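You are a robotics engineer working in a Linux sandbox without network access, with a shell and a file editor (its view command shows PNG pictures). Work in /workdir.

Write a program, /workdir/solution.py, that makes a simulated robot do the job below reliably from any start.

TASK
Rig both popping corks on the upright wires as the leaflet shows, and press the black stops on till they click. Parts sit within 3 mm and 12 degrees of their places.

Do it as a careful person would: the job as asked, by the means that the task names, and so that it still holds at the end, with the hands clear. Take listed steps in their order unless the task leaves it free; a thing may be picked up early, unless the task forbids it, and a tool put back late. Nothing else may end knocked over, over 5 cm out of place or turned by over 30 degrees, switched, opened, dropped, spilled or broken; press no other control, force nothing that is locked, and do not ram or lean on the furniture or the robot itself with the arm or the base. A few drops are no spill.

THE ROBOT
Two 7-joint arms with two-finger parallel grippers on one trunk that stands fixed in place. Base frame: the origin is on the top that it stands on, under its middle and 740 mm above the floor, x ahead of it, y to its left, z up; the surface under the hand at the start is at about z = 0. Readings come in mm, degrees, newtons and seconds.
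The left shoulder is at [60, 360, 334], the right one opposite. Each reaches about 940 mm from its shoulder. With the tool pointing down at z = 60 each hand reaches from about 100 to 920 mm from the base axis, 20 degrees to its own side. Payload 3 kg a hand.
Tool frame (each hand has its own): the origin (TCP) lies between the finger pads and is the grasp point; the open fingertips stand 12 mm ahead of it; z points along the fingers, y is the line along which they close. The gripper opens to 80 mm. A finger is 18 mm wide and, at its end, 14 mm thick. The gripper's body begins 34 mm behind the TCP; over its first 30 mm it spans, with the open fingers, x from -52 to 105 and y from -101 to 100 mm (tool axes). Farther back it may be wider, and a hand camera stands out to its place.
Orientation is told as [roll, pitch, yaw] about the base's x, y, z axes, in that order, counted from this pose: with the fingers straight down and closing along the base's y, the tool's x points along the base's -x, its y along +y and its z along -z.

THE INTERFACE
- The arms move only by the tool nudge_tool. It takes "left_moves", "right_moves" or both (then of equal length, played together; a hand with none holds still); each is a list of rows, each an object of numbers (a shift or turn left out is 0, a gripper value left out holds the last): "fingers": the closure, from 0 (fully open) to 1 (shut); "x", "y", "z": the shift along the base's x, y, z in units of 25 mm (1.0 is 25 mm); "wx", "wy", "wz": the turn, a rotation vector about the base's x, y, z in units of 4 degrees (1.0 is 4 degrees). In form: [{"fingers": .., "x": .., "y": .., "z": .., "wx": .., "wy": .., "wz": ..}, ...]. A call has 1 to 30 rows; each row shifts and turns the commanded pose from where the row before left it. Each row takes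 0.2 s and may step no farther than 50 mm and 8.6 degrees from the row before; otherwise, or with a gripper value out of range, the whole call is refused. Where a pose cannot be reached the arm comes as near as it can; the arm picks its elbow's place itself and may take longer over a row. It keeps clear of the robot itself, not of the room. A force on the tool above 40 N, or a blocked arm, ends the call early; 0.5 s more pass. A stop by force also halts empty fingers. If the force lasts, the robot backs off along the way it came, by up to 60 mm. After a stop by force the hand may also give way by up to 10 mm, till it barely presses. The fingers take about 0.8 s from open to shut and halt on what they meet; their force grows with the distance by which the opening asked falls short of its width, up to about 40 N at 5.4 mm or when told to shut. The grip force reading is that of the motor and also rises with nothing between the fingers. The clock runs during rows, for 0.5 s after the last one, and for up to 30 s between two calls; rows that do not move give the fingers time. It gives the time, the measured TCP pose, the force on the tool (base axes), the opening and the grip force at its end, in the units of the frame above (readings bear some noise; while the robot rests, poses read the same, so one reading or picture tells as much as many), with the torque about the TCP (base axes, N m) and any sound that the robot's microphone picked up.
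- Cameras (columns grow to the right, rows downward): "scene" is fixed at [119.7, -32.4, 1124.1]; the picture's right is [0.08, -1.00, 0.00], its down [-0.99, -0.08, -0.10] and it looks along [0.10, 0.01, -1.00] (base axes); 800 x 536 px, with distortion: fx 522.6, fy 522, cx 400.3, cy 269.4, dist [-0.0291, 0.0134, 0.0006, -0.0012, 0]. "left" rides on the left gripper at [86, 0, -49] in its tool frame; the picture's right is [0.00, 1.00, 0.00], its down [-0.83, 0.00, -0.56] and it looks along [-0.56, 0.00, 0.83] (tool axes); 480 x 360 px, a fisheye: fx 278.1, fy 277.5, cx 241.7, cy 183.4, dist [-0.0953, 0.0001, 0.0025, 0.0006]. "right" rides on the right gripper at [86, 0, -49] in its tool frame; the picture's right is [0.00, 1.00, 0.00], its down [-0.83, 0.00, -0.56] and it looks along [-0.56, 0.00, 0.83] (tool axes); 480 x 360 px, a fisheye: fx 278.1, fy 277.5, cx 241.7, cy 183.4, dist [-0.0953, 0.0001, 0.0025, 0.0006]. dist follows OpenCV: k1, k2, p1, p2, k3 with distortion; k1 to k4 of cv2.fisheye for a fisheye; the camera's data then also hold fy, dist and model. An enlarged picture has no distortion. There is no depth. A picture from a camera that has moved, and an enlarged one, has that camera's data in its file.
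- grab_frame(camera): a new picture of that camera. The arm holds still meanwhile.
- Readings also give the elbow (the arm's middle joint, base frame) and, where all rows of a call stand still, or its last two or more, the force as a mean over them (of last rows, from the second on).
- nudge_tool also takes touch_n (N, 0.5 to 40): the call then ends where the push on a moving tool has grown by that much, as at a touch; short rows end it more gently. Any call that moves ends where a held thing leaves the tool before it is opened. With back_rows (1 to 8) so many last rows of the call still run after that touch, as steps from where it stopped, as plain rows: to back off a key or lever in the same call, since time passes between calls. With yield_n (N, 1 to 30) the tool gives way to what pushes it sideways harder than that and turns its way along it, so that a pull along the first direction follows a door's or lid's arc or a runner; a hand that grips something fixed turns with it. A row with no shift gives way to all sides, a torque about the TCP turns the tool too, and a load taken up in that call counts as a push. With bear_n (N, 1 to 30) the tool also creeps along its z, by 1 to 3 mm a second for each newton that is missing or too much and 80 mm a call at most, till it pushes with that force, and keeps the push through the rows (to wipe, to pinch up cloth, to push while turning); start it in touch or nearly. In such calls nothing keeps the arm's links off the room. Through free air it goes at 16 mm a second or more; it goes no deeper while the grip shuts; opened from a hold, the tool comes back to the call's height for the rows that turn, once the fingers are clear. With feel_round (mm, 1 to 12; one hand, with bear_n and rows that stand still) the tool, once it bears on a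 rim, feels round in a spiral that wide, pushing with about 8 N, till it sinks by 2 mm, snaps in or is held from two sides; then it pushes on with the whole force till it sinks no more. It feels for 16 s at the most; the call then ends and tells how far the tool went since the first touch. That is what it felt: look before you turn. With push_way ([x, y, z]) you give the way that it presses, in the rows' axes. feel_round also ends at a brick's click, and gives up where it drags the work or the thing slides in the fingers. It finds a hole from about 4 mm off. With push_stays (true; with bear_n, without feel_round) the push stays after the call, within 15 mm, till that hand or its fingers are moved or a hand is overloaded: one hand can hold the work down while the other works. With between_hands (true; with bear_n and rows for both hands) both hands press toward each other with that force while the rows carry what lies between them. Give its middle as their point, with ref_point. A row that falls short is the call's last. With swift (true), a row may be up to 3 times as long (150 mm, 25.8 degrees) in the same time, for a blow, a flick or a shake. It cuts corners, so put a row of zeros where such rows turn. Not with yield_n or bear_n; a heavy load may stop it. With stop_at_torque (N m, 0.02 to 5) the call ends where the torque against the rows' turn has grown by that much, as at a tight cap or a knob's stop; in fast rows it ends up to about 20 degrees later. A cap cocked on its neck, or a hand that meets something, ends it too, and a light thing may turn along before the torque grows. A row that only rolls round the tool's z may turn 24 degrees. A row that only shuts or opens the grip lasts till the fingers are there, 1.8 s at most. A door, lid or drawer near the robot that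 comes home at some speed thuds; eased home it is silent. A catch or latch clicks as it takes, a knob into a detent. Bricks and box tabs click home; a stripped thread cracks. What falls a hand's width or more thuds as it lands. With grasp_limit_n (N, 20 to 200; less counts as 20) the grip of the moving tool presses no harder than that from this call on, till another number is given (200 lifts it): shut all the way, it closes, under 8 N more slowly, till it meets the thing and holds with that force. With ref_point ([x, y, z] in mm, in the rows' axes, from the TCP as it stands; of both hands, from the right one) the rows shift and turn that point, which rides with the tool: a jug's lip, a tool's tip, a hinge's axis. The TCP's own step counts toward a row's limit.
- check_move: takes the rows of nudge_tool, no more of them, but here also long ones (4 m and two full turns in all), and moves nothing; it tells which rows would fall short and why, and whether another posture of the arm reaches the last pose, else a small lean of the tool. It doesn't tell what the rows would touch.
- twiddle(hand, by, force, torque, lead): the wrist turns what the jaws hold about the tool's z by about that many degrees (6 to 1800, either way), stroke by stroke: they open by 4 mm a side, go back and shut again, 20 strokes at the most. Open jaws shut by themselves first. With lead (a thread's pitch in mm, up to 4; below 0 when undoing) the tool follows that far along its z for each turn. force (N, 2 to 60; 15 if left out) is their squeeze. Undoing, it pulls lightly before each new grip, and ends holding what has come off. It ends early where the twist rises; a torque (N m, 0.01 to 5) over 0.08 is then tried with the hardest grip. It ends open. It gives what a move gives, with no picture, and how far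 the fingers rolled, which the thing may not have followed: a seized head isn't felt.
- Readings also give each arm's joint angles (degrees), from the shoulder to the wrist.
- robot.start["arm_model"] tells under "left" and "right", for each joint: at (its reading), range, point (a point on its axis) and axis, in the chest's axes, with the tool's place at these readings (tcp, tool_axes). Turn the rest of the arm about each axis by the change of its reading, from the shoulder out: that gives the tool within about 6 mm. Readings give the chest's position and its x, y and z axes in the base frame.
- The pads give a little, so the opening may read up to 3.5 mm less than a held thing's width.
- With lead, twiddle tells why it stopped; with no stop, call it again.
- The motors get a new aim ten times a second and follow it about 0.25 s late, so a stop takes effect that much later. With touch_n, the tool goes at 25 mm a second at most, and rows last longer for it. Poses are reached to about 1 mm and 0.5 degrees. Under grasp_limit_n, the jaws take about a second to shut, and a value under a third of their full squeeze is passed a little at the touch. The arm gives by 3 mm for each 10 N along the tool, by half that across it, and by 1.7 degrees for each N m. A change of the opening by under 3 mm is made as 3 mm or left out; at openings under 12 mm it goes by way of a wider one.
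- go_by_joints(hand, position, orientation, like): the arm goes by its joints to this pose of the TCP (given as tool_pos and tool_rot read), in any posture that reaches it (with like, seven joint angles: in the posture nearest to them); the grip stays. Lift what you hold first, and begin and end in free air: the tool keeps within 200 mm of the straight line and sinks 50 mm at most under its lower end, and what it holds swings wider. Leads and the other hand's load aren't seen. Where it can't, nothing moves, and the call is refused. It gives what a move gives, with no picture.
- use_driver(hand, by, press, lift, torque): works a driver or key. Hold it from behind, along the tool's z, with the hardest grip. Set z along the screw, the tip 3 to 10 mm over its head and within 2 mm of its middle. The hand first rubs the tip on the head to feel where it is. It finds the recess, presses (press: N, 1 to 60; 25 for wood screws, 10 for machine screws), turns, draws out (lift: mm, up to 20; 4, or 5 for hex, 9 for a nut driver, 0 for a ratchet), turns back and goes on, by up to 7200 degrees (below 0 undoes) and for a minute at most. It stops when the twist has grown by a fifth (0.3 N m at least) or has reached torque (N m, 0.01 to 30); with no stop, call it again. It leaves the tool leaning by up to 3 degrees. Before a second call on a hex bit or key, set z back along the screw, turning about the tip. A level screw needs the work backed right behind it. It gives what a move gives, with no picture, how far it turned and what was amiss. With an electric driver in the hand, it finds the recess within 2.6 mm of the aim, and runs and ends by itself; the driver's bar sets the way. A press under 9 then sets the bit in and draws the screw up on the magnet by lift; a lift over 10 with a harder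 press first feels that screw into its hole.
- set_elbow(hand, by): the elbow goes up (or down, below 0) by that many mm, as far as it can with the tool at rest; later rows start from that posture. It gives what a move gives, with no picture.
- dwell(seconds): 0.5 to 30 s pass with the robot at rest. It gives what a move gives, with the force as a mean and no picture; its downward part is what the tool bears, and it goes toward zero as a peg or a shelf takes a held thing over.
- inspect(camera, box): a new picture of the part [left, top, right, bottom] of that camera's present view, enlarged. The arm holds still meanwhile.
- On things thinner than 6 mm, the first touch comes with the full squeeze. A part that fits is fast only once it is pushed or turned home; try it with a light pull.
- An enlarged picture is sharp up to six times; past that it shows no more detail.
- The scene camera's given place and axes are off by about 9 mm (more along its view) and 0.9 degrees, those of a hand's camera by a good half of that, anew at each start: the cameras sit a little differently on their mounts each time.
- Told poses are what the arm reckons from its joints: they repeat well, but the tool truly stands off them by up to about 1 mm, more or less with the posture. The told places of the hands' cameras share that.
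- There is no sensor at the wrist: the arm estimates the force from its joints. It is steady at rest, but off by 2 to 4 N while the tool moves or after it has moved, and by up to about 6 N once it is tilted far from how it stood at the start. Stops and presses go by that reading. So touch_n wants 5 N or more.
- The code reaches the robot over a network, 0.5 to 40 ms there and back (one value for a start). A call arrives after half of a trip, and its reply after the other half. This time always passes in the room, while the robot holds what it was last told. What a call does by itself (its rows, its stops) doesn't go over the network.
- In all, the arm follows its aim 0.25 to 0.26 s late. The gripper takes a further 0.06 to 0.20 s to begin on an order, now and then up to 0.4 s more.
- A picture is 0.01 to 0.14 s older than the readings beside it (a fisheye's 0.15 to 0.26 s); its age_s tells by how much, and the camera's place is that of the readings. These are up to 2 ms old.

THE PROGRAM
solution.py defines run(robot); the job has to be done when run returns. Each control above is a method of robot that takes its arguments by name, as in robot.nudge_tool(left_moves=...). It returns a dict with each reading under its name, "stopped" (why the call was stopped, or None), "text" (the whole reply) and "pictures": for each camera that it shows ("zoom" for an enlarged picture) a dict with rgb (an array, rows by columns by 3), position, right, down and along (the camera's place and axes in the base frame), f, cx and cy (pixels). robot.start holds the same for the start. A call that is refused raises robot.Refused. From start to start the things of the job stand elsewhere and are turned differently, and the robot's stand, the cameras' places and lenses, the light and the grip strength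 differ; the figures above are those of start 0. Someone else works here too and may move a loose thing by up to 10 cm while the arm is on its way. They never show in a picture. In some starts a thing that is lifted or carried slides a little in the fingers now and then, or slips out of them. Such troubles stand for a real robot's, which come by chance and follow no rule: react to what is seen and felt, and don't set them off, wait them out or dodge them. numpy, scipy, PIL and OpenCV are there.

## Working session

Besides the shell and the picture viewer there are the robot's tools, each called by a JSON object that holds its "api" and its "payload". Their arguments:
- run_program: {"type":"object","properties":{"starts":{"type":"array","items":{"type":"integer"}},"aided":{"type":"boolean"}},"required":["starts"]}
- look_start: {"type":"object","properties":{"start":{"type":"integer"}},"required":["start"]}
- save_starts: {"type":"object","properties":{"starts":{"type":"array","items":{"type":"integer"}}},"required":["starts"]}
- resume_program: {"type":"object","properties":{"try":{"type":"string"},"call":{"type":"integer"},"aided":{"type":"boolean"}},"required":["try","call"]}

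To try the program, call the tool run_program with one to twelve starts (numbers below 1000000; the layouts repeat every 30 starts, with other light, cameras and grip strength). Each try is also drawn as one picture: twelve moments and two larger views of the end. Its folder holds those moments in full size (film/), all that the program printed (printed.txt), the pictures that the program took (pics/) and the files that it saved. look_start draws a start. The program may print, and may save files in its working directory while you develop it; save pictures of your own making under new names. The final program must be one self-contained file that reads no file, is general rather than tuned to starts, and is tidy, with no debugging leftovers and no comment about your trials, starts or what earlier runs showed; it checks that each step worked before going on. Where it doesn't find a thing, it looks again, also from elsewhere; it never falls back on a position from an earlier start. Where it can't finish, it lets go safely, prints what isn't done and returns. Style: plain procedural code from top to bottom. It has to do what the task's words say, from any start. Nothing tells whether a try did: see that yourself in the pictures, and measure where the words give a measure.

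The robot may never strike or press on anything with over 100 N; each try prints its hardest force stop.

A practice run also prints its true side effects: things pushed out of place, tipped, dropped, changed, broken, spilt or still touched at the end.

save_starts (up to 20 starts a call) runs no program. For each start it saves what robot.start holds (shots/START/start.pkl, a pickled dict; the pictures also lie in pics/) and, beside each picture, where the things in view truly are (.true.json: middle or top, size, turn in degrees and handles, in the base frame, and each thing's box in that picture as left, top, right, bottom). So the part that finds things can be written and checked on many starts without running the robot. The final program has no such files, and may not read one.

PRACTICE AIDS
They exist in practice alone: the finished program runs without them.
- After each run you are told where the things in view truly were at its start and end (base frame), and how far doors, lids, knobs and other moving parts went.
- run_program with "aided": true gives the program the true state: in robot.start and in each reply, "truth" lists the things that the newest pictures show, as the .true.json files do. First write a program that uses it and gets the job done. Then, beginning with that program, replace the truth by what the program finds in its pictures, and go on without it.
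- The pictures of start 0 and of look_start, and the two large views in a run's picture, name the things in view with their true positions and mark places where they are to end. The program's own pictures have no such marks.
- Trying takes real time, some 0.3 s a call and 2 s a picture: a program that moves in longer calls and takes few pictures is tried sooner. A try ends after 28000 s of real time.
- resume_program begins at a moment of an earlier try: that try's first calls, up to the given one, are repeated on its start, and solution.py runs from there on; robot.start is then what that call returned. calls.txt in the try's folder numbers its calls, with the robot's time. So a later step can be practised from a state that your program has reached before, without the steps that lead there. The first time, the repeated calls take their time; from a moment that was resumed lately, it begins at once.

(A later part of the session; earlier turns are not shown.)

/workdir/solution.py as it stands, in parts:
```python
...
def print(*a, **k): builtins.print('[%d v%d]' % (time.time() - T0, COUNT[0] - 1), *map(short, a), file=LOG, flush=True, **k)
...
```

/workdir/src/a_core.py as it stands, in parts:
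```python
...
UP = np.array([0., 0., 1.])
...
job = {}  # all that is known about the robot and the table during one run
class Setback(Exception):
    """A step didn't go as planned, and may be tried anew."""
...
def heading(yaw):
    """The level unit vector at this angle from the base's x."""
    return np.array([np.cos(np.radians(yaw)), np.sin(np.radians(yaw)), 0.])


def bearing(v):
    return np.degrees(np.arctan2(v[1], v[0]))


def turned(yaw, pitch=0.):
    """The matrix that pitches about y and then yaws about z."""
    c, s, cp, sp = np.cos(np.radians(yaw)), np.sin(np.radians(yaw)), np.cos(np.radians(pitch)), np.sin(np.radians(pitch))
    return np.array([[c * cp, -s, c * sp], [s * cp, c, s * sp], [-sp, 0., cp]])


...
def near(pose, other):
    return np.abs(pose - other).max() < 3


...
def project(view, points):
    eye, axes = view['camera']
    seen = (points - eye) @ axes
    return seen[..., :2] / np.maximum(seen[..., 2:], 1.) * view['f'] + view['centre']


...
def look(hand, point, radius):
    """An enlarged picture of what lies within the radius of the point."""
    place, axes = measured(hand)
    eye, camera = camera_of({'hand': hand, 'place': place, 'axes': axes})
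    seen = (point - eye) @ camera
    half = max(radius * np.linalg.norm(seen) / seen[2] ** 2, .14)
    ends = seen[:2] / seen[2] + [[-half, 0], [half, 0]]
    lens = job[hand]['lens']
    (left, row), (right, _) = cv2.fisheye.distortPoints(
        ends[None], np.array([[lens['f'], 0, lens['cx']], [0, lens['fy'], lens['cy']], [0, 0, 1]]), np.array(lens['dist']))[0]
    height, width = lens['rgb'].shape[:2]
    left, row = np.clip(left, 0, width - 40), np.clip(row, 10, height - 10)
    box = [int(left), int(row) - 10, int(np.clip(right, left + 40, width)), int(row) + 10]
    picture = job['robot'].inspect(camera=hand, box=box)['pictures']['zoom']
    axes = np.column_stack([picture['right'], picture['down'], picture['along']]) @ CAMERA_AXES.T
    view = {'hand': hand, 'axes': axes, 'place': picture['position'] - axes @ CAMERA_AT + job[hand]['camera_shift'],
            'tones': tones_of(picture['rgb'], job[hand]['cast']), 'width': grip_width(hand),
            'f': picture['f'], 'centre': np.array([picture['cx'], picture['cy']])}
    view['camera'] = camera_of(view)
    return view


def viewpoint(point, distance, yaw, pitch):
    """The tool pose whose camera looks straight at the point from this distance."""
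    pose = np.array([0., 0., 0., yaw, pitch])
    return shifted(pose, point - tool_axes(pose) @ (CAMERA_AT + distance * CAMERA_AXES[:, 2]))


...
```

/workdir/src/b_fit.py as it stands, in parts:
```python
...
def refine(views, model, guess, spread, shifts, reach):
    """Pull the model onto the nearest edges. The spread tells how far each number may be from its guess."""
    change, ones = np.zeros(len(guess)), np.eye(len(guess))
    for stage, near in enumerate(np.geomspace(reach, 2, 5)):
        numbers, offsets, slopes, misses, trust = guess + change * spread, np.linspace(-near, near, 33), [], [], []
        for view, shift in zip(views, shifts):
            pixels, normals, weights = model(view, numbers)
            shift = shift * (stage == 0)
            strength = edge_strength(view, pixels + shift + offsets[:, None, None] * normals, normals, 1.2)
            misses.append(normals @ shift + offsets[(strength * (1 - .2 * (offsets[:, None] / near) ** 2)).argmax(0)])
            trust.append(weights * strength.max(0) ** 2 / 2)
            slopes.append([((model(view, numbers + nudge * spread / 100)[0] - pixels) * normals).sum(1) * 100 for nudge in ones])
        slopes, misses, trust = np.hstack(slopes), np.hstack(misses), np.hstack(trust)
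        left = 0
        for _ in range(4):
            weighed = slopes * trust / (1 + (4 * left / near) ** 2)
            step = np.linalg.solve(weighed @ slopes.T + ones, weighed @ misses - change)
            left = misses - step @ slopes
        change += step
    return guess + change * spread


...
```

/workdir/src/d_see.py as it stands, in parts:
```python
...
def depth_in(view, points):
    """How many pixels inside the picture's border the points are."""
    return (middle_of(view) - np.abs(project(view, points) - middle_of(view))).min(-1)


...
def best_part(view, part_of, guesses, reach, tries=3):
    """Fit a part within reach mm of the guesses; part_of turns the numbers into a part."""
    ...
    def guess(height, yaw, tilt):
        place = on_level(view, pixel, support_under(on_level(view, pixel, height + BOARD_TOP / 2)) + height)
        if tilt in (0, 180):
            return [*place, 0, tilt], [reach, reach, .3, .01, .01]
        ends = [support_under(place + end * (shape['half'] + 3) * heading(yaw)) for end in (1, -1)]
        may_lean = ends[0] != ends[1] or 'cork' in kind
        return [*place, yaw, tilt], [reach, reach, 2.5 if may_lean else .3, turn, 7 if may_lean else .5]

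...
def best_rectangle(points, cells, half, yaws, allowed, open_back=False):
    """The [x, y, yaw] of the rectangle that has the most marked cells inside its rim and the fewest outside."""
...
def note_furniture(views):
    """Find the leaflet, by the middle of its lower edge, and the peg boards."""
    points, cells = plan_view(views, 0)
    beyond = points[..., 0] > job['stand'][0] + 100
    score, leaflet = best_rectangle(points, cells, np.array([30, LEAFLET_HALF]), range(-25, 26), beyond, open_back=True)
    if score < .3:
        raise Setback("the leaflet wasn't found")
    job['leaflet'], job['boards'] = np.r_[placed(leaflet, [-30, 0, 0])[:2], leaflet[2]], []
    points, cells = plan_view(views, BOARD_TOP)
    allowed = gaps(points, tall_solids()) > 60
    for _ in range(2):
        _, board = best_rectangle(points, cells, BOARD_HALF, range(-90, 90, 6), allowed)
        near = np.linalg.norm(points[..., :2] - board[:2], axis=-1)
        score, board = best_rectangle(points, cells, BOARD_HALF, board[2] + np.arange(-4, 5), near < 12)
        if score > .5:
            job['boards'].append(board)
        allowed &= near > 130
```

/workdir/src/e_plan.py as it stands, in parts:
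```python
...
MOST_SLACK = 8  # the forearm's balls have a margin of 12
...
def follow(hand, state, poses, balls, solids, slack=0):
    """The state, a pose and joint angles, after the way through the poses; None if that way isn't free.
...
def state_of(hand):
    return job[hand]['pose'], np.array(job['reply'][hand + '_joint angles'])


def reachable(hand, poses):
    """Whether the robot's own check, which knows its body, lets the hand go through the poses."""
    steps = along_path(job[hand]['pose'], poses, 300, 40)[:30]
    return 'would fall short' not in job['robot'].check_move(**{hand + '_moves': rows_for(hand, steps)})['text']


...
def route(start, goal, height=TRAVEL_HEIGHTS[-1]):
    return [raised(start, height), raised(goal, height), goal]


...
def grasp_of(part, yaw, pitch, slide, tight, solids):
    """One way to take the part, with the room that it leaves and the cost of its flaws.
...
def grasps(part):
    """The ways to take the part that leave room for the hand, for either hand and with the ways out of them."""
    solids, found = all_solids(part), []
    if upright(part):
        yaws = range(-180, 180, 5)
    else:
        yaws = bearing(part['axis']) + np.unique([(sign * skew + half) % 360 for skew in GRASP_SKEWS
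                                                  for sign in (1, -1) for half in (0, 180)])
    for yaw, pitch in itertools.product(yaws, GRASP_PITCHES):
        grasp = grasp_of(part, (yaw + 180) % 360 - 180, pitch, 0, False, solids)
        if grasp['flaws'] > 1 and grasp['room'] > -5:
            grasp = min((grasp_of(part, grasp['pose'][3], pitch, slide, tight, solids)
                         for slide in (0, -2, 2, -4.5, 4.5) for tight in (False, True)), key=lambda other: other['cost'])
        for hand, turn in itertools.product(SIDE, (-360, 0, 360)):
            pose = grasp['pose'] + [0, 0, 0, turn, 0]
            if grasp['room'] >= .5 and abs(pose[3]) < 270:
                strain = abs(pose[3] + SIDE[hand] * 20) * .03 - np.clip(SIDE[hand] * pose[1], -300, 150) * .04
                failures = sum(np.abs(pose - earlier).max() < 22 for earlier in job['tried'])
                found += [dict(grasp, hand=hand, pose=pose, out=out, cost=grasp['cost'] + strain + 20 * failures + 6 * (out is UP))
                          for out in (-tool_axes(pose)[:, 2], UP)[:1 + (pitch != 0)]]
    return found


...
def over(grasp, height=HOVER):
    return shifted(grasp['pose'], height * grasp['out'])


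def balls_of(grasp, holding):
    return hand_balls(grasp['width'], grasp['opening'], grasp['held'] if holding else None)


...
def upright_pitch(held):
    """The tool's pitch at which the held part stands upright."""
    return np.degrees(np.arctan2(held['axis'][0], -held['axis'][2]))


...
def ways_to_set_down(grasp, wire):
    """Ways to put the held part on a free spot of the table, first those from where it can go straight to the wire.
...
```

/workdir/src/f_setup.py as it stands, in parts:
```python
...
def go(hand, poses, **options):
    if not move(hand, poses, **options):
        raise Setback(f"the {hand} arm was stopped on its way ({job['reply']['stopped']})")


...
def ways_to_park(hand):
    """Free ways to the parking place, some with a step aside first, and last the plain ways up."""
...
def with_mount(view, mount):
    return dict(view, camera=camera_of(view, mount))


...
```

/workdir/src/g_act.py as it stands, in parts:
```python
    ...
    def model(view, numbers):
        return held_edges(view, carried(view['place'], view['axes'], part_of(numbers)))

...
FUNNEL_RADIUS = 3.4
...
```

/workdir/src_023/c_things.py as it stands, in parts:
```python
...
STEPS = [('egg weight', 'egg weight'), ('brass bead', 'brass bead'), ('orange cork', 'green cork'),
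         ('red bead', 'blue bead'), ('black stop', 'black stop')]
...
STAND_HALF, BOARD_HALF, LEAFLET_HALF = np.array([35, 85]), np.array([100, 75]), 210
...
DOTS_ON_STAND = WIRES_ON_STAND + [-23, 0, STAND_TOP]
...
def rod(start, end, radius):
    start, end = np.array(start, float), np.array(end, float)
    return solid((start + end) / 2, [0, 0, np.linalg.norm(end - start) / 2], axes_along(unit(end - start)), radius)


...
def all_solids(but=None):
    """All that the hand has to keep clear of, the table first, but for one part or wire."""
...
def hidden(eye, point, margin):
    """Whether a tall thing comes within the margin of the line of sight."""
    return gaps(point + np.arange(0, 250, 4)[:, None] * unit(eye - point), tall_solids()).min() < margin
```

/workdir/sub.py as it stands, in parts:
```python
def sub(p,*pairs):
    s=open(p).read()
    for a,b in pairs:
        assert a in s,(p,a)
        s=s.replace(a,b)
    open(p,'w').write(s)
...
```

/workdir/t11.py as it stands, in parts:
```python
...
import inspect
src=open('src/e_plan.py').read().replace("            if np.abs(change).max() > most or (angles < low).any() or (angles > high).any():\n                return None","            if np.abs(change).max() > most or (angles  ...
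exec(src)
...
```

```bash
cd /workdir && cat src/f_setup.py
```

```text
# ---------------------------------------------------------------- getting about

def go(hand, poses, **options):
    if not move(hand, poses, **options):
        raise Setback(f"the {hand} arm was stopped on its way ({job['reply']['stopped']})")


def first_reachable(hand, ways, complaint):
    for way in ways:
        if reachable(hand, way):
            return way
    raise Setback(complaint)


def settle(hand, pose, point=np.zeros(3)):
    """Go to the pose and trim it till this point, in tool axes, truly is where the pose would put it."""
    goal = pose[:3] + tool_axes(pose) @ point
    for _ in range(3):
        arrived = move(hand, [pose], step=10, touch_n=15)
        place, axes = measured(hand)
        miss = goal - place - axes @ point
        if not arrived or np.linalg.norm(miss) < .4:
            break
        pose = shifted(pose, miss)


def empty_hand(hand):
    return hand_balls(0, grip_width(hand))


def ways_to_park(hand):
    """Free ways to the parking place, some with a step aside first, and last the plain ways up."""
    pose, goal = job[hand]['pose'], parking_pose(hand)
    if 'parts' in job:
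        balls, solids = empty_hand(hand), all_solids()
        for step in [np.zeros(3)] + [length * heading(yaw) for length in (40, 90) for yaw in range(0, 360, 45)]:
            state = follow(hand, state_of(hand), [shifted(pose, step)], balls, solids)
            way = state and free_way(hand, state, [goal], balls, solids)[0]
            if way:
                yield [state[0]] + way
    yield route(pose, goal)
    yield [raised(pose)]


def park(hand):
    """Take the hand out of the way, with the arm in the posture that it first had there."""
    arm, goal = job[hand], parking_pose(hand)
    if not near(arm['pose'], goal):
        go(hand, first_reachable(hand, ways_to_park(hand), f"the {hand} arm finds no way out"))
    angles = state_of(hand)[1]
    if np.abs(arm.setdefault('rest', angles) - angles).max() > 12:
        go(hand, [np.r_[arm['pose'][:2], goal[2], arm['pose'][3:]]])
        job['reply'] = job['robot'].go_by_joints(
            hand=hand, position=goal[:3].tolist(), orientation=[0, goal[4], 0], like=arm['rest'].tolist())
        arm['pose'] = goal
        adopt_measured(hand)


def park_both():
    for hand in SIDE:
        park(hand)


def travel(hand, goal):
    """Take the empty hand to the pose by a free way. Gives False, and stays, where there is none."""
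    way, _ = free_way(hand, state_of(hand), [goal], empty_hand(hand), all_solids())
    if not way:
        return False
    park(OTHER[hand])
    if not reachable(hand, way):
        return False
    go(hand, way)
    return True


def vantages(point, distance, pitches):
    """Take one hand after the other to places with a clear view of the point, and give that hand each time."""
    def cost(way):
        hand, pitch, yaw = way
        return (abs(yaw) + 50 * pitches.index(pitch) - np.clip(SIDE[hand] * point[1], -300, 150) * .5
                - 30 * (not near(job[hand]['pose'], parking_pose(hand))))

    for hand, pitch, yaw in sorted(itertools.product(SIDE, pitches, (0, 45, -45, 90, -90)), key=cost):
        pose = viewpoint(point, distance, yaw, pitch)
        eye = pose[:3] + tool_axes(pose) @ CAMERA_AT
        if not hidden(eye, point + 25 * unit(eye - point), 12) and travel(hand, pose):
            set_jaws(hand, 80)
            yield hand


# ---------------------------------------------------------------- getting to know the cameras and the table

# Edges of a finger's pad, in tool axes and from its gripping face.
PAD_LINES = np.array([[(8.7, 9.4, -4), (8.7, 9.4, 8)], [(8.7, 1, -5.3), (8.7, 8, -5.3)], [(8, 8.2, -5.3), (-8, 8.2, -5.3)],
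                      [(-8.7, 1, -5.3), (-8.7, 8, -5.3)], [(8.7, 2, 9.95), (8.7, 12, 9.95)]])
TABLE_TONES = np.array([-.19, -.12])
TURNS_ASIDE = (-90, -70, 90, -50, 60)


def with_mount(view, mount):
    return dict(view, camera=camera_of(view, mount))


def pad_edges(view, shift):
    lines = PAD_LINES + [0, view['width'] / 2, 0]
    lines = view['place'] + np.concatenate([lines, lines * [1, -1, 1]]) @ view['axes'].T
    return line_edges(with_mount(view, np.r_[shift, 0, 0, 0]), lines[:, 0], lines[:, 1], 10)


def dot_edges(view, stand):
    return joined([ring_edges(view, dot + 8 * CIRCLE, np.ones(len(CIRCLE))) for dot in placed(stand, DOTS_ON_STAND)])


def learn_camera_place(hand):
    """Find where the camera sits by the finger pads in its pictures, at two openings: roughly first, then closely."""
    mount = job[hand]['mount']
    for margin in (32, 20):
        views = []
        for width in (46, 20):
            set_jaws(hand, width)
            views.append(look(hand, measured(hand)[0], margin + width / 2))
        guesses = [(mount[:3] + CAMERA_AXES @ [right, down, 0] + back * unit(CAMERA_AT), [8, 8, 8])
                   for right in (-10, 0, 10) for down in (-10, 0, 10) for back in range(-28, 29, 2)]
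        score, shift = fit(views, pad_edges, guesses, 55, tries=6)[0]
        print('pads', hand, score, shift)
        if score < .35:
            raise Setback(f"the {hand} camera didn't make out its fingers")
        mount[:3] = refine(views, pad_edges, shift, np.full(3, 3.), np.zeros((2, 2)), 4)
    set_jaws(hand, 80)


def learn_camera_turn(hand):
    """Find how the camera is turned, and the stand's exact place, by the two dots seen from several sides."""
    middle, side, seen = placed(job['stand'], DOTS_ON_STAND).mean(0), SIDE[hand], []
    park(OTHER[hand])
    for aside, yaws, pitch in ((-100, [0], 26), (160, [0], 26), (0, TURNS_ASIDE, 34), (0, TURNS_ASIDE, 10)):
        poses = (viewpoint(middle + [0, side * aside, 0], 440, side * yaw, pitch) for yaw in yaws)
        pose = next((pose for pose in poses if reachable(hand, [pose])), None)
        if pose is None:
            continue
        go(hand, [pose])
        view = look(hand, middle, 80)
        score, stand = fit([view], dot_edges, [(job['stand'], [20, 20, 3])], 25 * scale_at(view, middle))[0]
        print('dots', hand, score, stand)
        if score > .5:
            seen.append((view, project(view, placed(stand, DOTS_ON_STAND))))

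    def misses(numbers):
        mount, dots = np.r_[job[hand]['mount'][:3], numbers[:3]], placed(numbers[3:], DOTS_ON_STAND)
        return np.r_[np.ravel([(project(with_mount(view, mount), dots) - pixels) * 400 / view['f'] for view, pixels in seen]),
                     numbers[:3] * .4]

    if len(seen) < 3:
        raise Setback(f"the {hand} camera didn't make out the stand")
    numbers = least_squares(misses, np.r_[0, 0, 0, job['stand']]).x
    print('turn', hand, numbers, misses(numbers).std())
    job[hand]['mount'][3:], job['stand'] = numbers[:3], numbers[3:]


def learn_cast(hand, views):
    """Set the camera's colours by the table, the coolest large thing that it sees."""
    views = [view for view in views if view['hand'] == hand]
    tones = np.concatenate([view['tones'][::8, ::8, :2].reshape(-1, 2) for view in views])
    cast = np.r_[np.median(tones[tones.sum(1) < np.median(tones.sum(1))], axis=0) - TABLE_TONES, 0]
    job[hand]['cast'] += cast
    for view in views:
        view['tones'] -= cast


def survey(wider):
    """Pictures of the table from above, tile by tile; the wider survey looks from between the first one's places."""
    views = []
    for hand in SIDE:
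        park_both()
        for row, y in enumerate(range(450 + 90 * wider, -1, -180)):
            for x in range(160 - 90 * wider, 611, 180)[::(-1) ** row]:
                tile = np.array([x, SIDE[hand] * y, 0.])
                pose = viewpoint(tile, 480, 0, 34 + (340 - x) / 9)
                if reachable(hand, [pose]):
                    go(hand, [pose], width=80)
                    views.append(look(hand, tile, 140))
    return views


def find_stand(views):
    """The stand's [x, y, yaw], by its orange and its green dot."""
    orange, green = ([on_level(view, pixel, STAND_TOP) for view in views
                      for pixel in spots(view, colour, 8 * scale_at(view, on_level(view, middle_of(view), STAND_TOP)))]
                     for colour in ('orange', 'green'))
    pairs = sorted(itertools.product(orange, green), key=lambda pair: abs(np.linalg.norm(pair[0] - pair[1]) - 100))
    for left, right in pairs[:12]:
        middle, yaw = (left + right) / 2, bearing(left - right) - 90
        pose = viewpoint(middle, 440, 0, 26)
        if abs(np.linalg.norm(left - right) - 100) < 15 and reachable('right', [pose]):
            go('right', [pose])
            view = look('right', middle, 80)
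            guesses = [(np.r_[(middle - turned(yaw) @ DOTS_ON_STAND.mean(0))[:2], yaw + turn], [20, 20, 3]) for turn in range(-9, 10, 3)]
            score, stand = fit([view], dot_edges, guesses, 20 * scale_at(view, middle))[0]
            print('stand?', score, stand)
            if score > .8:
                return stand
    raise Setback("the stand wasn't found")


def note_survey(views):
    for view in views:
        view['camera'] = camera_of(view)
    note_furniture(views)
    note_parts([part for view in views for part in parts_in(dict(view))])


def learn_scene(wider):
    park_both()
    for hand in SIDE:
        go(hand, [shifted(parking_pose(hand), [-90 * wider, 0, 0])])
        learn_camera_place(hand)
    views = survey(wider)
    for hand in SIDE:
        learn_cast(hand, views)
    job['stand'] = find_stand(views)
    for hand in ('right', 'left'):
        learn_camera_turn(hand)
    job['wires'] = [{'foot': foot, 'parts': [], 'clicked': False} for foot in placed(job['stand'], WIRES_ON_STAND)]
    note_survey(views)


def set_up():
    """Learn the cameras and what is on the table, and where that fails, try again from other places."""
    for wider in (False, True, False):
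        try:
            return learn_scene(wider)
        except (Setback, job['robot'].Refused) as trouble:
            print(f'Looking around: {trouble}.')
    raise Impasse("the things on the table couldn't be made out")
```

```bash
cd /workdir && cat src/g_act.py
```

```text
# ---------------------------------------------------------------- picking a part up

def forget(part):
    job['parts'] = [other for other in job['parts'] if other is not part]


def confirmed(view, part):
    """Whether the close view bears out an earlier find, or can't tell."""
    if depth_in(view, part['middle']) < 60 or hidden(view['camera'][0], part['middle'], 3):
        return True
    return resting_part(view, part['kind'], part['middle'], 4, 20)['score'] > LEAST_MATCH


def glance_at(part):
    """Look anew at the part and around it. Gives the part as it is now, or None if it isn't there."""
    forget(part)
    kinds = look_alikes(KINDS[part['kind']]['colour'])
    for hand in itertools.islice(vantages(part['middle'], 420, (4, 18, 58, 34)), 2):
        note_parts(job['parts'] + [other for other in parts_in(look(hand, part['middle'], 140)) if apart(other, part)])
        view = look(hand, part['middle'], 50)
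        seen = max((resting_part(view, kind, part['middle'], 15, 15, part) for kind in kinds), key=score_of)
        print('glance', hand, part, seen)
        if seen['score'] > LEAST_MATCH:
            seen['checked'] = True
            job['parts'] = [seen] + [other for other in job['parts'] if apart(other, seen) and confirmed(view, other)]
            return seen
    return None


def loose_part(kind, wire):
    """The loose part of this kind that lies handiest for the wire, freshly seen."""
    aside = wire['foot'] - placed(job['stand'], [0, 0, 0])
    for wider in (None, False, True):
        if wider is not None:
            note_survey(survey(wider))
        for _ in range(6):
            known = sorted((part for part in job['parts'] if part['kind'] == kind), key=score_of, reverse=True)
            known = known or [part for part in job['parts']
                              if KINDS[part['kind']]['colour'] == KINDS[kind]['colour'] and 'checked' not in part]
            if not known:
                break
            part = max(known[:still_loose(kind)], key=lambda part: part['middle'] @ aside)
            part = part if part.pop('just_seen', False) else glance_at(part)
            if part and part['kind'] == kind:
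                return part
    raise Impasse(f"no loose {kind} was found")


def hover(part, grasp, way):
    """Take the open hand over the part, and fit the grasp to what it sees there. Gives the part as seen."""
    hand, pose, kind = grasp['hand'], grasp['pose'], KINDS[part['kind']]
    go(hand, way[:2], width=grasp['opening'])
    if not follow(hand, state_of(hand), way[2:], balls_of(grasp, False), all_solids(part), MOST_SLACK + 1):
        raise Setback("as the arm stands now, it would touch something")
    go(hand, way[2:-1])
    seen = resting_part(look(hand, part['middle'], 22 + kind['half']), part['kind'], part['middle'], 8, 15, part)
    print('hover', seen)
    if seen['score'] < .4:
        raise Setback("it is no longer in its place")
    if kind['either_way'] and seen['axis'] @ part['axis'] < 0:
        seen['axis'] = -seen['axis']
    forget(part)
    job['parts'].append(seen)
    seen['checked'] = True
    turn = 0 if upright(seen) else (bearing(seen['axis']) - bearing(part['axis']) + 180) % 360 - 180
    for yaw in (pose[3] + turn, pose[3]):
        grasp['pose'] = grasp_pose(seen, yaw, pose[4], grasp['slide'])
        balls = balls_of(grasp, False) - [0, 0, 0, 1.5]
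        if (abs(yaw - pose[3] - turn) < 6 and seen['axis'] @ part['axis'] > .9
                and follow(hand, state_of(hand), [over(grasp, 25), grasp['pose']], balls, all_solids(seen), MOST_SLACK + 1)):
            return seen
    seen['just_seen'] = True
    raise Setback("from close by, the grasp doesn't fit")


def pick(part, wire):
    """Take the part and lift it, if it can be so that it can go straight to the wire."""
    park_both()
    for grasp, way in ways_to_take(part, wire):
        if reachable(grasp['hand'], way + way[-2:0:-1]):
            break
    else:
        job['dead_ends'] += 1
        raise (Setback if job['dead_ends'] < 3 else Impasse)(f"there is no way to take the {part['kind']}")
    print('grasp', grasp, way[1][2])
    hand = grasp['hand']
    job['tried'].append(grasp['pose'])
    part = hover(part, grasp, way)
    settle(hand, over(grasp, 25))
    move(hand, [shifted(job[hand]['pose'], -25 * grasp['out'])], step=5, touch_n=8)
    place = measured(hand)[0]
    print('approach', place - grasp['pose'][:3], job['reply']['stopped'])
    if np.linalg.norm(place - grasp['pose'][:3]) < 3.5:
        set_jaws(hand, 0)
        print('grip', grip_width(hand), job['reply'][hand + '_force'])
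    if abs(grip_width(hand) + 1 - grasp['width']) > 3.5:
        set_jaws(hand, grasp['opening'])
        go(hand, [over(grasp)])
        raise Setback("it didn't come between the fingers")
    forget(part)
    job['grasp'] = dict(grasp, held=in_tool(np.r_[place, grasp['pose'][3:]], part))
    carry([over(grasp)])


def holds():
    """Whether the part that was picked is still in the fingers."""
    return job['grasp'] is not None and grip_width(job['grasp']['hand']) > job['grasp']['width'] / 2


def carry(poses):
    arrived = move(job['grasp']['hand'], poses)
    if not holds():
        raise Setback('it slipped out of the fingers')
    if not arrived:
        raise Setback(f"the arm was stopped on its way ({job['reply']['stopped']})")


def see_held():
    """Note how the part sits in the fingers now: as before, unless the picture clearly shows that it slid."""
    def part_of(numbers):
        return dict(held, middle=np.array([numbers[0], 0, numbers[1]]), axis=turned(0, numbers[2])[:, 2])

    def model(view, numbers):
        return held_edges(view, carried(view['place'], view['axes'], part_of(numbers)))

    hand, held = job['grasp']['hand'], job['grasp']['held']
    if abs(held['axis'][1]) > .7:
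        return held
    view = look(hand, carried(*measured(hand), held)['middle'], KINDS[held['kind']]['half'] + 16)
    before = np.r_[held['middle'][::2], np.degrees(np.arctan2(*held['axis'][::2]))]
    scale, down = scale_at(view, view['place']), -view['axes'][2, ::2]
    still = fit([view], model, [(before, [.3, .3, .8])], 1.5 * scale)[0]
    guesses = [(before + [*slid * down, turn], [1, 1, 6]) for slid in (0, 4, 8, 12) for turn in range(-45, 46, 15)]
    slid = fit([view], model, guesses, 7 * scale, tries=5)[0]
    score, numbers = slid if slid[0] > still[0] + .3 else still
    print('held', before, 'still', still, 'slid', slid, 'SLID' * bool(slid[0] > still[0] + .3))
    if score > .45:
        job['grasp']['held'] = part_of(numbers)
    return job['grasp']['held']


def let_go(way):
    """Open the fingers a little and take them away through these poses."""
    grasp, job['grasp'] = job['grasp'], None
    set_jaws(grasp['hand'], grasp['opening'])
    print('let go', job['reply'].get('heard'))
    go(grasp['hand'], way)


def set_down(wire):
    """Put the held part on a free spot of the table."""
    hand, held = job['grasp']['hand'], see_held()
    way = next((way for way in ways_to_set_down(job['grasp'], wire) if reachable(hand, way)), None)
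    if way is None:
        raise Impasse(f"no place was found to put the {held['kind']} down")
    print('set down', way[-1], way[1][2])
    carry(way[:-1])
    move(hand, way[-1:], step=5, touch_n=6)
    job['parts'].append(carried(*measured(hand), held))
    let_go([shifted(way[-2], HOVER * UP)])


# ---------------------------------------------------------------- threading

FUNNEL_RADIUS = 3.4


def wire_edges(view, tip):
    sides = tip + WIRE_RADIUS * unit(np.cross(tip - view['camera'][0], UP)) * [[1], [-1]]
    return line_edges(view, sides - 2 * UP, sides - 16 * UP, 15)


def sight_wire(wire, sights):
    """Where the wire's tip is for the holding hand, by pictures from the two poses as far as they are clear."""
    hand, views = job['grasp']['hand'], []
    tip = wire['foot'] + WIRE_TOP * UP + job[hand]['wire_offset']
    for pose in sights:
        carry([pose])
        views.append(look(hand, tip - 6 * UP, 22))
    score, seen = fit(views, wire_edges, [(tip, [3, 3, .01])], 4 * scale_at(views[0], tip))[0]
    print('wire', score, seen - wire['foot'], job[hand]['wire_offset'])
    change = (seen - tip) * np.clip((score - .5) / .25, 0, 1)
    job[hand]['wire_offset'] += change / 2
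    return tip + change


def next_aim(misses):
    """Where to aim, from the tip as seen. Each miss is an aim and the place where the part's foot came to rest.

    The nearer the tip is to the middle of the funnel in that foot, the deeper the part sinks.
    """
    aims = np.array([[x, y, 0] for x in range(-20, 21) for y in range(-20, 21)]) / 4
    levels = [aims[:, 2]] + [foot[2] + np.maximum(FUNNEL_RADIUS - np.hypot(*(aims - foot).T[:2]), 0) for _, foot in misses]
    tried = sum(np.linalg.norm(aims - aim, axis=1) < 1.5 for aim, _ in misses)
    return aims[((aims ** 2).sum(1) / 6 + 2 * len(levels) * np.var(levels, axis=0) + 8 * tried).argmin()]


def foot_of(held):
    return held['middle'] - KINDS[held['kind']]['half'] * held['axis']


def lower(hand, wire, by, force):
    """Lower the hand till it meets the force, and note whether a stop clicks home on the wire."""
    move(hand, [shifted(job[hand]['pose'], -by * UP)], step=3, touch_n=force)
    print('lower', job['grasp'] and foot_of(carried(*measured(hand), job['grasp']['held'])) - wire['foot'], bool(job['reply']['stopped']), job['reply'][hand + '_force'], job['reply'].get('heard'))
    wire['clicked'] |= any(sound in str(job['reply'].get('heard')) for sound in ('snap', 'click'))


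def press(hand, wire, forces):
    """Press on with one force after the other, till the stop clicks."""
    for force in forces:
        if not wire['clicked']:
            lower(hand, wire, 3 + force / 2.5, force)


def press_from_above(wire):
    """Press a stop that sits on the wire with the tips of the shut fingers."""
    knob = wire['foot'] + UP * (WIRE_TOP - STOP_DEPTH + 2 * KINDS['black stop']['half'])
    for hand, yaw in itertools.product(SIDE, (0, 90, -90)):
        if travel(hand, np.r_[knob + 60 * UP, yaw, 0]):
            set_jaws(hand, 0)
            settle(hand, np.r_[knob + 24 * UP, yaw, 0])
            lower(hand, wire, 16, 8)
            press(hand, wire, (16, 24, 32))
            go(hand, [raised(job[hand]['pose'])])
            break
    if not wire['clicked']:
        raise Setback("it didn't click")


def thread(wire):
    """Put the held part on the wire and let go of it."""
    grasp = job['grasp']
    hand = grasp['hand']
    see_held()
    for planned, way in ways_to_thread(grasp, state_of(hand), wire):
        if reachable(hand, way):
            break
    else:
        raise Setback("it has to be taken anew to reach the wire")
    grasp['held'], yaw = planned, way[-1][3]
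    print('way', yaw, upright_pitch(planned), way[0][2])
    carry(way[:3])
    tip, misses = sight_wire(wire, way[2:4]), []
    for _ in range(9):
        held, aim = see_held(), tip + next_aim(misses)
        if held['axis'] @ planned['axis'] < .95:
            raise Setback("it has turned in the fingers")
        carry([holding_pose(held, yaw, aim + OVER_TIP * UP)])
        settle(hand, holding_pose(held, yaw, aim + 5 * UP), foot_of(held))
        lower(hand, wire, 5 + threading_depth(held['kind']), 11)
        foot = foot_of(carried(*measured(hand), held))
        if foot[2] < WIRE_TOP - 5 or wire['clicked']:
            break
        misses.append((aim - tip, foot - tip))
        carry([shifted(job[hand]['pose'], OVER_TIP * UP)])
    else:
        raise Setback("it didn't go onto the wire")
    if held['kind'] == 'black stop':
        press(hand, wire, (16, 22))
    let_go([raised(job[hand]['pose'])])


def sits_on(wire, kind):
    """Whether a part of this kind is seen in its place as the next on the wire."""
    due = on_wire(wire, kind)
    for hand in itertools.islice(vantages(due['middle'], 360, (0, -10, 14)), 3):
        view = look(hand, due['middle'], 50)
        seen = best_part(view, lambda middle: dict(due, middle=middle), [(due['middle'], [1, 1, 4])], 6)
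        print('sits', kind, seen['score'], seen['middle'] - due['middle'])
        if seen['score'] > LEAST_MATCH:
            return True
    return False


# ---------------------------------------------------------------- the job

def rig(wire, kind):
    """Bring a part of the kind onto the wire, beginning anew after each setback."""
    lifted = troubled = False
    for tries_left in range(16, -1, -1):
        try:
            if holds():
                set_down(wire)
                lifted = False
            job['grasp'] = None
            if troubled:
                park_both()
            if lifted and sits_on(wire, kind):
                if kind == 'black stop' and not wire['clicked']:
                    press_from_above(wire)
                wire['parts'].append(on_wire(wire, kind))
                return
            lifted = troubled = False
            if tries_left:
                pick(loose_part(kind, wire), wire)
                lifted = True
                thread(wire)
        except (Setback, job['robot'].Refused) as trouble:
            print(f'The {kind}: {trouble}.')
            troubled = True
    raise Impasse(f"the {kind} couldn't be put on its wire")


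def wind_up():
    """Put down what is still held, take the hands clear, and tell what isn't done."""
    try:
        if holds():
            set_down(job['wires'][0])
        park_both()
    except (Setback, Impasse, job['robot'].Refused) as trouble:
        print(f"The hands couldn't be taken clear: {trouble}.")
    for number, (dot, kinds) in enumerate(zip(('orange', 'green'), zip(*STEPS))):
        done = len(job['wires'][number]['parts']) if job['wires'] else 0
        print(f'The wire by the {dot} dot', f"still lacks: {', '.join(kinds[done:])}." if kinds[done:] else 'is rigged.')


def run(robot):
    begin(robot)
    try:
        set_up()
        print(job['stand'], job['leaflet'], job['boards'], *job['parts'], sep='\n')
        for step in STEPS:
            for wire, kind in zip(job['wires'], step):
                print('=====', kind)
                rig(wire, kind)
    except Impasse as trouble:
        print(f'Giving up: {trouble}.')
    wind_up()
```

```bash
cd /workdir && cat > final.sh <<'EOF'
#!/bin/bash
# builds the final solution.py from src without the debug prints
cd /workdir
cat src/[a-g]_*.py | grep -vE "^\s*print\(('|job)" > solution.py
python -m py_compile solution.py && (python -m pyflakes solution.py 2>/dev/null; true)
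EOF
chmod +x final.sh && ./final.sh; awk 'length>120{print FILENAME":"FNR": "length}' solution.py | wc -l; awk 'length>120{print FNR": "$0}' solution.py; python -m pyflakes --version; cat sub.py
```

```text
21
51:     c, s, cp, sp = np.cos(np.radians(yaw)), np.sin(np.radians(yaw)), np.cos(np.radians(pitch)), np.sin(np.radians(pitch))
171:     return cv2.transform(np.log(np.float32(8) + rgb), np.array([[1, -1, 0], [0, 1, -1], [.3, .4, .3]])) - np.float32(cast)
183:         ends[None], np.array([[lens['f'], 0, lens['cx']], [0, lens['fy'], lens['cy']], [0, 0, 1]]), np.array(lens['dist']))[0]
298:             slopes.append([((model(view, numbers + nudge * spread / 100)[0] - pixels) * normals).sum(1) * 100 for nudge in ones])
434:     x, y, z = (np.maximum(np.abs(points @ axes[:, :, k].T - (solids[:, :3] * axes[:, :, k]).sum(1)) - solids[:, 3 + k], 0)
595:     same = best_part(view, part_of, [guess(shape['radius'], bearing(known['axis']), tilt if abs(tilt - 90) > 4 else 90)], reach)
614:             if depth_in(view, point) > radius * scale and abs(point[1]) < 620 and not hidden(view['camera'][0], point, 3):
621:     return sum(step.count(kind) for step in STEPS) - sum(p['kind'] == kind for wire in job['wires'] for p in wire['parts'])
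741:     return [rod(points[0] * [1, 1, 0], points[0], 90), rod(points[0] - 130 * joints[1], points[0] + 130 * joints[1], 100),
851:     flaws = 3 * max(abs(x) - 4, z - 8, 0) ** 2 + abs(slide) / 2 + 8 * max(4.5 - room, 0) + 12 * tight + 1000 * (room < .5)
853:     return {'pose': pose, 'slide': slide, 'width': width, 'opening': opening, 'held': held, 'square': skew < 13, 'room': room,
869:                          for slide in (0, -2, 2, -4.5, 4.5) for tight in (False, True)), key=lambda other: other['cost'])
875:                 found += [dict(grasp, hand=hand, pose=pose, out=out, cost=grasp['cost'] + strain + 20 * failures + 6 * (out is UP))
925:     ways = [(end, yaw) for end in ends for yaw in range(-240, 241, 15) if grasp['square'] and abs(upright_pitch(end)) < 100]
984:     yield [over(grasp), grasp['pose']] if near(job[hand]['pose'], over(grasp)) else route(job[hand]['pose'], over(grasp)) + [grasp['pose']]
1080: PAD_LINES = np.array([[(8.7, 9.4, -4), (8.7, 9.4, 8)], [(8.7, 1, -5.3), (8.7, 8, -5.3)], [(8, 8.2, -5.3), (-8, 8.2, -5.3)],
1134:         return np.r_[np.ravel([(project(with_mount(view, mount), dots) - pixels) * 400 / view['f'] for view, pixels in seen]),
1180:             guesses = [(np.r_[(middle - turned(yaw) @ DOTS_ON_STAND.mean(0))[:2], yaw + turn], [20, 20, 3]) for turn in range(-9, 10, 3)]
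1286:                 and follow(hand, state_of(hand), [over(grasp, 25), grasp['pose']], balls, all_solids(seen), MOST_SLACK + 1)):
1402:     levels = [aims[:, 2]] + [foot[2] + np.maximum(FUNNEL_RADIUS - np.hypot(*(aims - foot).T[:2]), 0) for _, foot in misses]
1521:         print(f'The wire by the {dot} dot', f"still lacks: {', '.join(kinds[done:])}." if kinds[done:] else 'is rigged.')
def sub(p,*pairs):
    s=open(p).read()
    for a,b in pairs:
        assert a in s,(p,a)
        s=s.replace(a,b)
    open(p,'w').write(s)
def cut(p,a,b,new):
    s=open(p).read();i=s.index(a);j=s.index(b,i+1) if b else len(s)
    open(p,'w').write(s[:i]+new+s[j:])
python3.13: No module named pyflakes
```

```bash
cd /workdir && cp -r src src_030 && cat > e1.py <<'EOF'
from sub import sub
sub('src/a_core.py',
("""    c, s, cp, sp = np.cos(np.radians(yaw)), np.sin(np.radians(yaw)), np.cos(np.radians(pitch)), np.sin(np.radians(pitch))
""","""    (c, s, _), (cp, sp, _) = heading(yaw), heading(pitch)
"""),
("""    return cv2.transform(np.log(np.float32(8) + rgb), np.array([[1, -1, 0], [0, 1, -1], [.3, .4, .3]])) - np.float32(cast)
""","""    mix = np.array([[1, -1, 0], [0, 1, -1], [.3, .4, .3]])
    return cv2.transform(np.log(np.float32(8) + rgb), mix) - np.float32(cast)
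"""),
("""    (left, row), (right, _) = cv2.fisheye.distortPoints(
        ends[None], np.array([[lens['f'], 0, lens['cx']], [0, lens['fy'], lens['cy']], [0, 0, 1]]), np.array(lens['dist']))[0]
""","""    matrix = np.array([[lens['f'], 0, lens['cx']], [0, lens['fy'], lens['cy']], [0, 0, 1]])
    (left, row), (right, _) = cv2.fisheye.distortPoints(ends[None], matrix, np.array(lens['dist']))[0]
"""))
sub('src/b_fit.py',
("""    for stage, near in enumerate(np.geomspace(reach, 2, 5)):
        numbers, offsets, slopes, misses, trust = guess + change * spread, np.linspace(-near, near, 33), [], [], []
""","""    for stage, span in enumerate(np.geomspace(reach, 2, 5)):
        numbers, offsets = guess + change * spread, np.linspace(-span, span, 33)
        slopes, misses, trust = [], [], []
"""),
("(offsets[:, None] / near) ** 2", "(offsets[:, None] / span) ** 2"),
("(4 * left / near) ** 2", "(4 * left / span) ** 2"),
("""            slopes.append([((model(view, numbers + nudge * spread / 100)[0] - pixels) * normals).sum(1) * 100 for nudge in ones])
""","""            nudged = np.array([model(view, numbers + nudge * spread / 100)[0] for nudge in ones])
            slopes.append(((nudged - pixels) * normals).sum(-1) * 100)
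"""))
sub('src/c_things.py',
("""    x, y, z = (np.maximum(np.abs(points @ axes[:, :, k].T - (solids[:, :3] * axes[:, :, k]).sum(1)) - solids[:, 3 + k], 0)
               for k in range(3))
""","""    local = (points @ axes[:, :, k].T - (solids[:, :3] * axes[:, :, k]).sum(1) for k in range(3))
    x, y, z = (np.maximum(np.abs(along) - half, 0) for along, half in zip(local, solids[:, 3:6].T))
"""))
sub('src/d_see.py',
("""    same = best_part(view, part_of, [guess(shape['radius'], bearing(known['axis']), tilt if abs(tilt - 90) > 4 else 90)], reach)
""","""    as_known = guess(shape['radius'], bearing(known['axis']), tilt if abs(tilt - 90) > 4 else 90)
    same = best_part(view, part_of, [as_known], reach)
"""),
("""            if depth_in(view, point) > radius * scale and abs(point[1]) < 620 and not hidden(view['camera'][0], point, 3):
""","""            in_sight = depth_in(view, point) > radius * scale and not hidden(view['camera'][0], point, 3)
            if in_sight and abs(point[1]) < 620:
"""),
("""    return sum(step.count(kind) for step in STEPS) - sum(p['kind'] == kind for wire in job['wires'] for p in wire['parts'])
""","""    rigged = [part['kind'] for wire in job['wires'] for part in wire['parts']]
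    return sum(step.count(kind) for step in STEPS) - rigged.count(kind)
"""),
("""        near = np.linalg.norm(points[..., :2] - board[:2], axis=-1)
        score, board = best_rectangle(points, cells, BOARD_HALF, board[2] + np.arange(-4, 5), near < 12)
""","""        distance = np.linalg.norm(points[..., :2] - board[:2], axis=-1)
        score, board = best_rectangle(points, cells, BOARD_HALF, board[2] + np.arange(-4, 5), distance < 12)
"""),
("allowed &= near > 130", "allowed &= distance > 130"))
sub('src/e_plan.py',
("""    return [rod(points[0] * [1, 1, 0], points[0], 90), rod(points[0] - 130 * joints[1], points[0] + 130 * joints[1], 100),
            rod(points[0], points[3], 100), rod(points[3], points[5], 90), rod(place - 320 * axes[:, 2], place, 120)]
""","""    shoulder, elbow, wrist = points[[0, 3, 5]]
    return [rod(shoulder * [1, 1, 0], shoulder, 90), rod(shoulder - 130 * joints[1], shoulder + 130 * joints[1], 100),
            rod(shoulder, elbow, 100), rod(elbow, wrist, 90), rod(place - 320 * axes[:, 2], place, 120)]
"""),
("""    flaws = 3 * max(abs(x) - 4, z - 8, 0) ** 2 + abs(slide) / 2 + 8 * max(4.5 - room, 0) + 12 * tight + 1000 * (room < .5)
""","""    flaws = 3 * max(abs(x) - 4, z - 8, 0) ** 2 + abs(slide) / 2
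    flaws += 8 * max(4.5 - room, 0) + 12 * tight + 1000 * (room < .5)
"""),
("""    return {'pose': pose, 'slide': slide, 'width': width, 'opening': opening, 'held': held, 'square': skew < 13, 'room': room,
            'flaws': flaws, 'cost': flaws + 12 * across + max(pitch - 30, 0) / 3.5 + min(skew, 105 - skew)}
""","""    cost = flaws + 12 * across + max(pitch - 30, 0) / 3.5 + min(skew, 105 - skew)
    return {'pose': pose, 'slide': slide, 'width': width, 'opening': opening, 'held': held,
            'square': skew < 13, 'room': room, 'flaws': flaws, 'cost': cost}
"""),
("""            grasp = min((grasp_of(part, grasp['pose'][3], pitch, slide, tight, solids)
                         for slide in (0, -2, 2, -4.5, 4.5) for tight in (False, True)), key=lambda other: other['cost'])
""","""            variants = [grasp_of(part, grasp['pose'][3], pitch, slide, tight, solids)
                        for slide in (0, -2, 2, -4.5, 4.5) for tight in (False, True)]
            grasp = min(variants, key=lambda variant: variant['cost'])
"""),
("""                found += [dict(grasp, hand=hand, pose=pose, out=out, cost=grasp['cost'] + strain + 20 * failures + 6 * (out is UP))
""","""                cost = grasp['cost'] + strain + 20 * failures
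                found += [dict(grasp, hand=hand, pose=pose, out=out, cost=cost + 6 * (out is UP))
"""),
("""    ways = [(end, yaw) for end in ends for yaw in range(-240, 241, 15) if grasp['square'] and abs(upright_pitch(end)) < 100]
""","""    ends = [end for end in ends if grasp['square'] and abs(upright_pitch(end)) < 100]
    ways = itertools.product(ends, range(-240, 241, 15))
"""),
("""    yield [over(grasp), grasp['pose']] if near(job[hand]['pose'], over(grasp)) else route(job[hand]['pose'], over(grasp)) + [grasp['pose']]
""","""    back = [over(grasp)] if near(job[hand]['pose'], over(grasp)) else route(job[hand]['pose'], over(grasp))
    yield back + [grasp['pose']]
"""))
sub('src/f_setup.py',
("""def first_reachable(hand, ways, complaint):
    for way in ways:
        if reachable(hand, way):
            return way
    raise Setback(complaint)
""","""def first_reachable(hand, ways):
    return next((way for way in ways if reachable(hand, way)), None)
"""),
("""        go(hand, first_reachable(hand, ways_to_park(hand), f"the {hand} arm finds no way out"))
""","""        way = first_reachable(hand, ways_to_park(hand))
        if way is None:
            raise Setback(f"the {hand} arm finds no way out")
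        go(hand, way)
"""),
("""PAD_LINES = np.array([[(8.7, 9.4, -4), (8.7, 9.4, 8)], [(8.7, 1, -5.3), (8.7, 8, -5.3)], [(8, 8.2, -5.3), (-8, 8.2, -5.3)],
                      [(-8.7, 1, -5.3), (-8.7, 8, -5.3)], [(8.7, 2, 9.95), (8.7, 12, 9.95)]])
""","""PAD_LINES = np.array([[(8.7, 9.4, -4), (8.7, 9.4, 8)], [(8.7, 1, -5.3), (8.7, 8, -5.3)],
                      [(8, 8.2, -5.3), (-8, 8.2, -5.3)], [(-8.7, 1, -5.3), (-8.7, 8, -5.3)],
                      [(8.7, 2, 9.95), (8.7, 12, 9.95)]])
"""),
("""        poses = (viewpoint(middle + [0, side * aside, 0], 440, side * yaw, pitch) for yaw in yaws)
        pose = next((pose for pose in poses if reachable(hand, [pose])), None)
        if pose is None:
            continue
        go(hand, [pose])
""","""        ways = ([viewpoint(middle + [0, side * aside, 0], 440, side * yaw, pitch)] for yaw in yaws)
        way = first_reachable(hand, ways)
        if way is None:
            continue
        go(hand, way)
"""),
("""        return np.r_[np.ravel([(project(with_mount(view, mount), dots) - pixels) * 400 / view['f'] for view, pixels in seen]),
                     numbers[:3] * .4]
""","""        errors = [(project(with_mount(view, mount), dots) - pixels) * 400 / view['f'] for view, pixels in seen]
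        return np.r_[np.ravel(errors), numbers[:3] * .4]
"""),
("""            guesses = [(np.r_[(middle - turned(yaw) @ DOTS_ON_STAND.mean(0))[:2], yaw + turn], [20, 20, 3]) for turn in range(-9, 10, 3)]
""","""            x, y, _ = middle - turned(yaw) @ DOTS_ON_STAND.mean(0)
            guesses = [([x, y, yaw + turn], [20, 20, 3]) for turn in range(-9, 10, 3)]
"""))
sub('src/g_act.py',
("""        balls = balls_of(grasp, False) - [0, 0, 0, 1.5]
        if (abs(yaw - pose[3] - turn) < 6 and seen['axis'] @ part['axis'] > .9
                and follow(hand, state_of(hand), [over(grasp, 25), grasp['pose']], balls, all_solids(seen), MOST_SLACK + 1)):
            return seen
""","""        balls, descent = balls_of(grasp, False) - [0, 0, 0, 1.5], [over(grasp, 25), grasp['pose']]
        aligned = abs(yaw - pose[3] - turn) < 6 and seen['axis'] @ part['axis'] > .9
        if aligned and follow(hand, state_of(hand), descent, balls, all_solids(seen), MOST_SLACK + 1):
            return seen
"""),
("""    way = next((way for way in ways_to_set_down(job['grasp'], wire) if reachable(hand, way)), None)
""","""    way = first_reachable(hand, ways_to_set_down(job['grasp'], wire))
"""),
("""    levels = [aims[:, 2]] + [foot[2] + np.maximum(FUNNEL_RADIUS - np.hypot(*(aims - foot).T[:2]), 0) for _, foot in misses]
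""","""    levels = [foot[2] + np.maximum(FUNNEL_RADIUS - np.hypot(*(aims - foot).T[:2]), 0) for _, foot in misses]
    levels.append(aims[:, 2])
"""),
("""        print(f'The wire by the {dot} dot', f"still lacks: {', '.join(kinds[done:])}." if kinds[done:] else 'is rigged.')
""","""        state = f"still lacks: {', '.join(kinds[done:])}" if kinds[done:] else 'is rigged'
        print(f'The wire by the {dot} dot {state}.')
"""),
('"""Take the part and lift it, if it can be so that it can go straight to the wire."""', '"""Take the part and lift it, by a grasp that lets it go straight to the wire if there is one."""'))
EOF
PYTHONPATH=. python e1.py && ./final.sh; awk 'length>120{print FNR": "$0}' solution.py; grep -n "print" solution.py
cat > lint.py <<'EOF'
import ast,builtins,collections
t=ast.parse(open('solution.py').read())
used=collections.Counter(n.id for n in ast.walk(t) if isinstance(n,ast.Name) and isinstance(n.ctx,ast.Load))
top=set()
for n in t.body:
    if isinstance(n,(ast.FunctionDef,ast.ClassDef)): top.add(n.name)
    elif isinstance(n,ast.Assign):
        for m in ast.walk(n):
            if isinstance(m,ast.Name) and isinstance(m.ctx,ast.Store): top.add(m.id)
    elif isinstance(n,(ast.Import,ast.ImportFrom)):
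        for a in n.names: top.add(a.asname or a.name)
print('unused top',[x for x in top if not used[x]])
for f in t.body:
    if isinstance(f,ast.FunctionDef):
        st={n.id for n in ast.walk(f) if isinstance(n,ast.Name) and isinstance(n.ctx,ast.Store)}|{n.arg for n in ast.walk(f) if isinstance(n,ast.arg)}|{n.name for n in ast.walk(f) if isinstance(n,(ast.FunctionDef,ast.ExceptHandler)) and n is not f and n.name}
        ld={n.id for n in ast.walk(f) if isinstance(n,ast.Name) and isinstance(n.ctx,ast.Load)}
        u=st-ld-{'_'}; d=ld-st-top-set(dir(builtins)); s=(st&top)-{'a','b'}
        if u or d or s: print(f.name,'unused',u,'undef',d,'shadow',s)
EOF
python lint.py; wc solution.py
```

```text
1230:            print(f'Looking around: {trouble}.')
1522:            print(f'The {kind}: {trouble}.')
1534:        print(f"The hands couldn't be taken clear: {trouble}.")
1538:        print(f'The wire by the {dot} dot {state}.')
1549:        print(f'Giving up: {trouble}.')
unused top ['run']
on_level unused set() undef set() shadow {'z'}
gaps unused set() undef set() shadow {'y', 'z', 'x'}
tall_solids unused set() undef set() shadow {'y'}
all_solids unused set() undef set() shadow {'y', 'x'}
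plan_view unused set() undef set() shadow {'y', 'z', 'x'}
best_rectangle unused set() undef set() shadow {'y', 'x'}
hand_balls unused set() undef set() shadow {'y', 'z', 'x'}
grasp_of unused set() undef set() shadow {'z', 'x'}
ways_to_thread unused set() undef set() shadow {'z'}
ways_to_set_down unused set() undef set() shadow {'y', 'x'}
survey unused set() undef set() shadow {'y', 'x'}
find_stand unused set() undef set() shadow {'y', 'x'}
next_aim unused set() undef set() shadow {'y', 'x'}
 1550  9074 71124 solution.py
```

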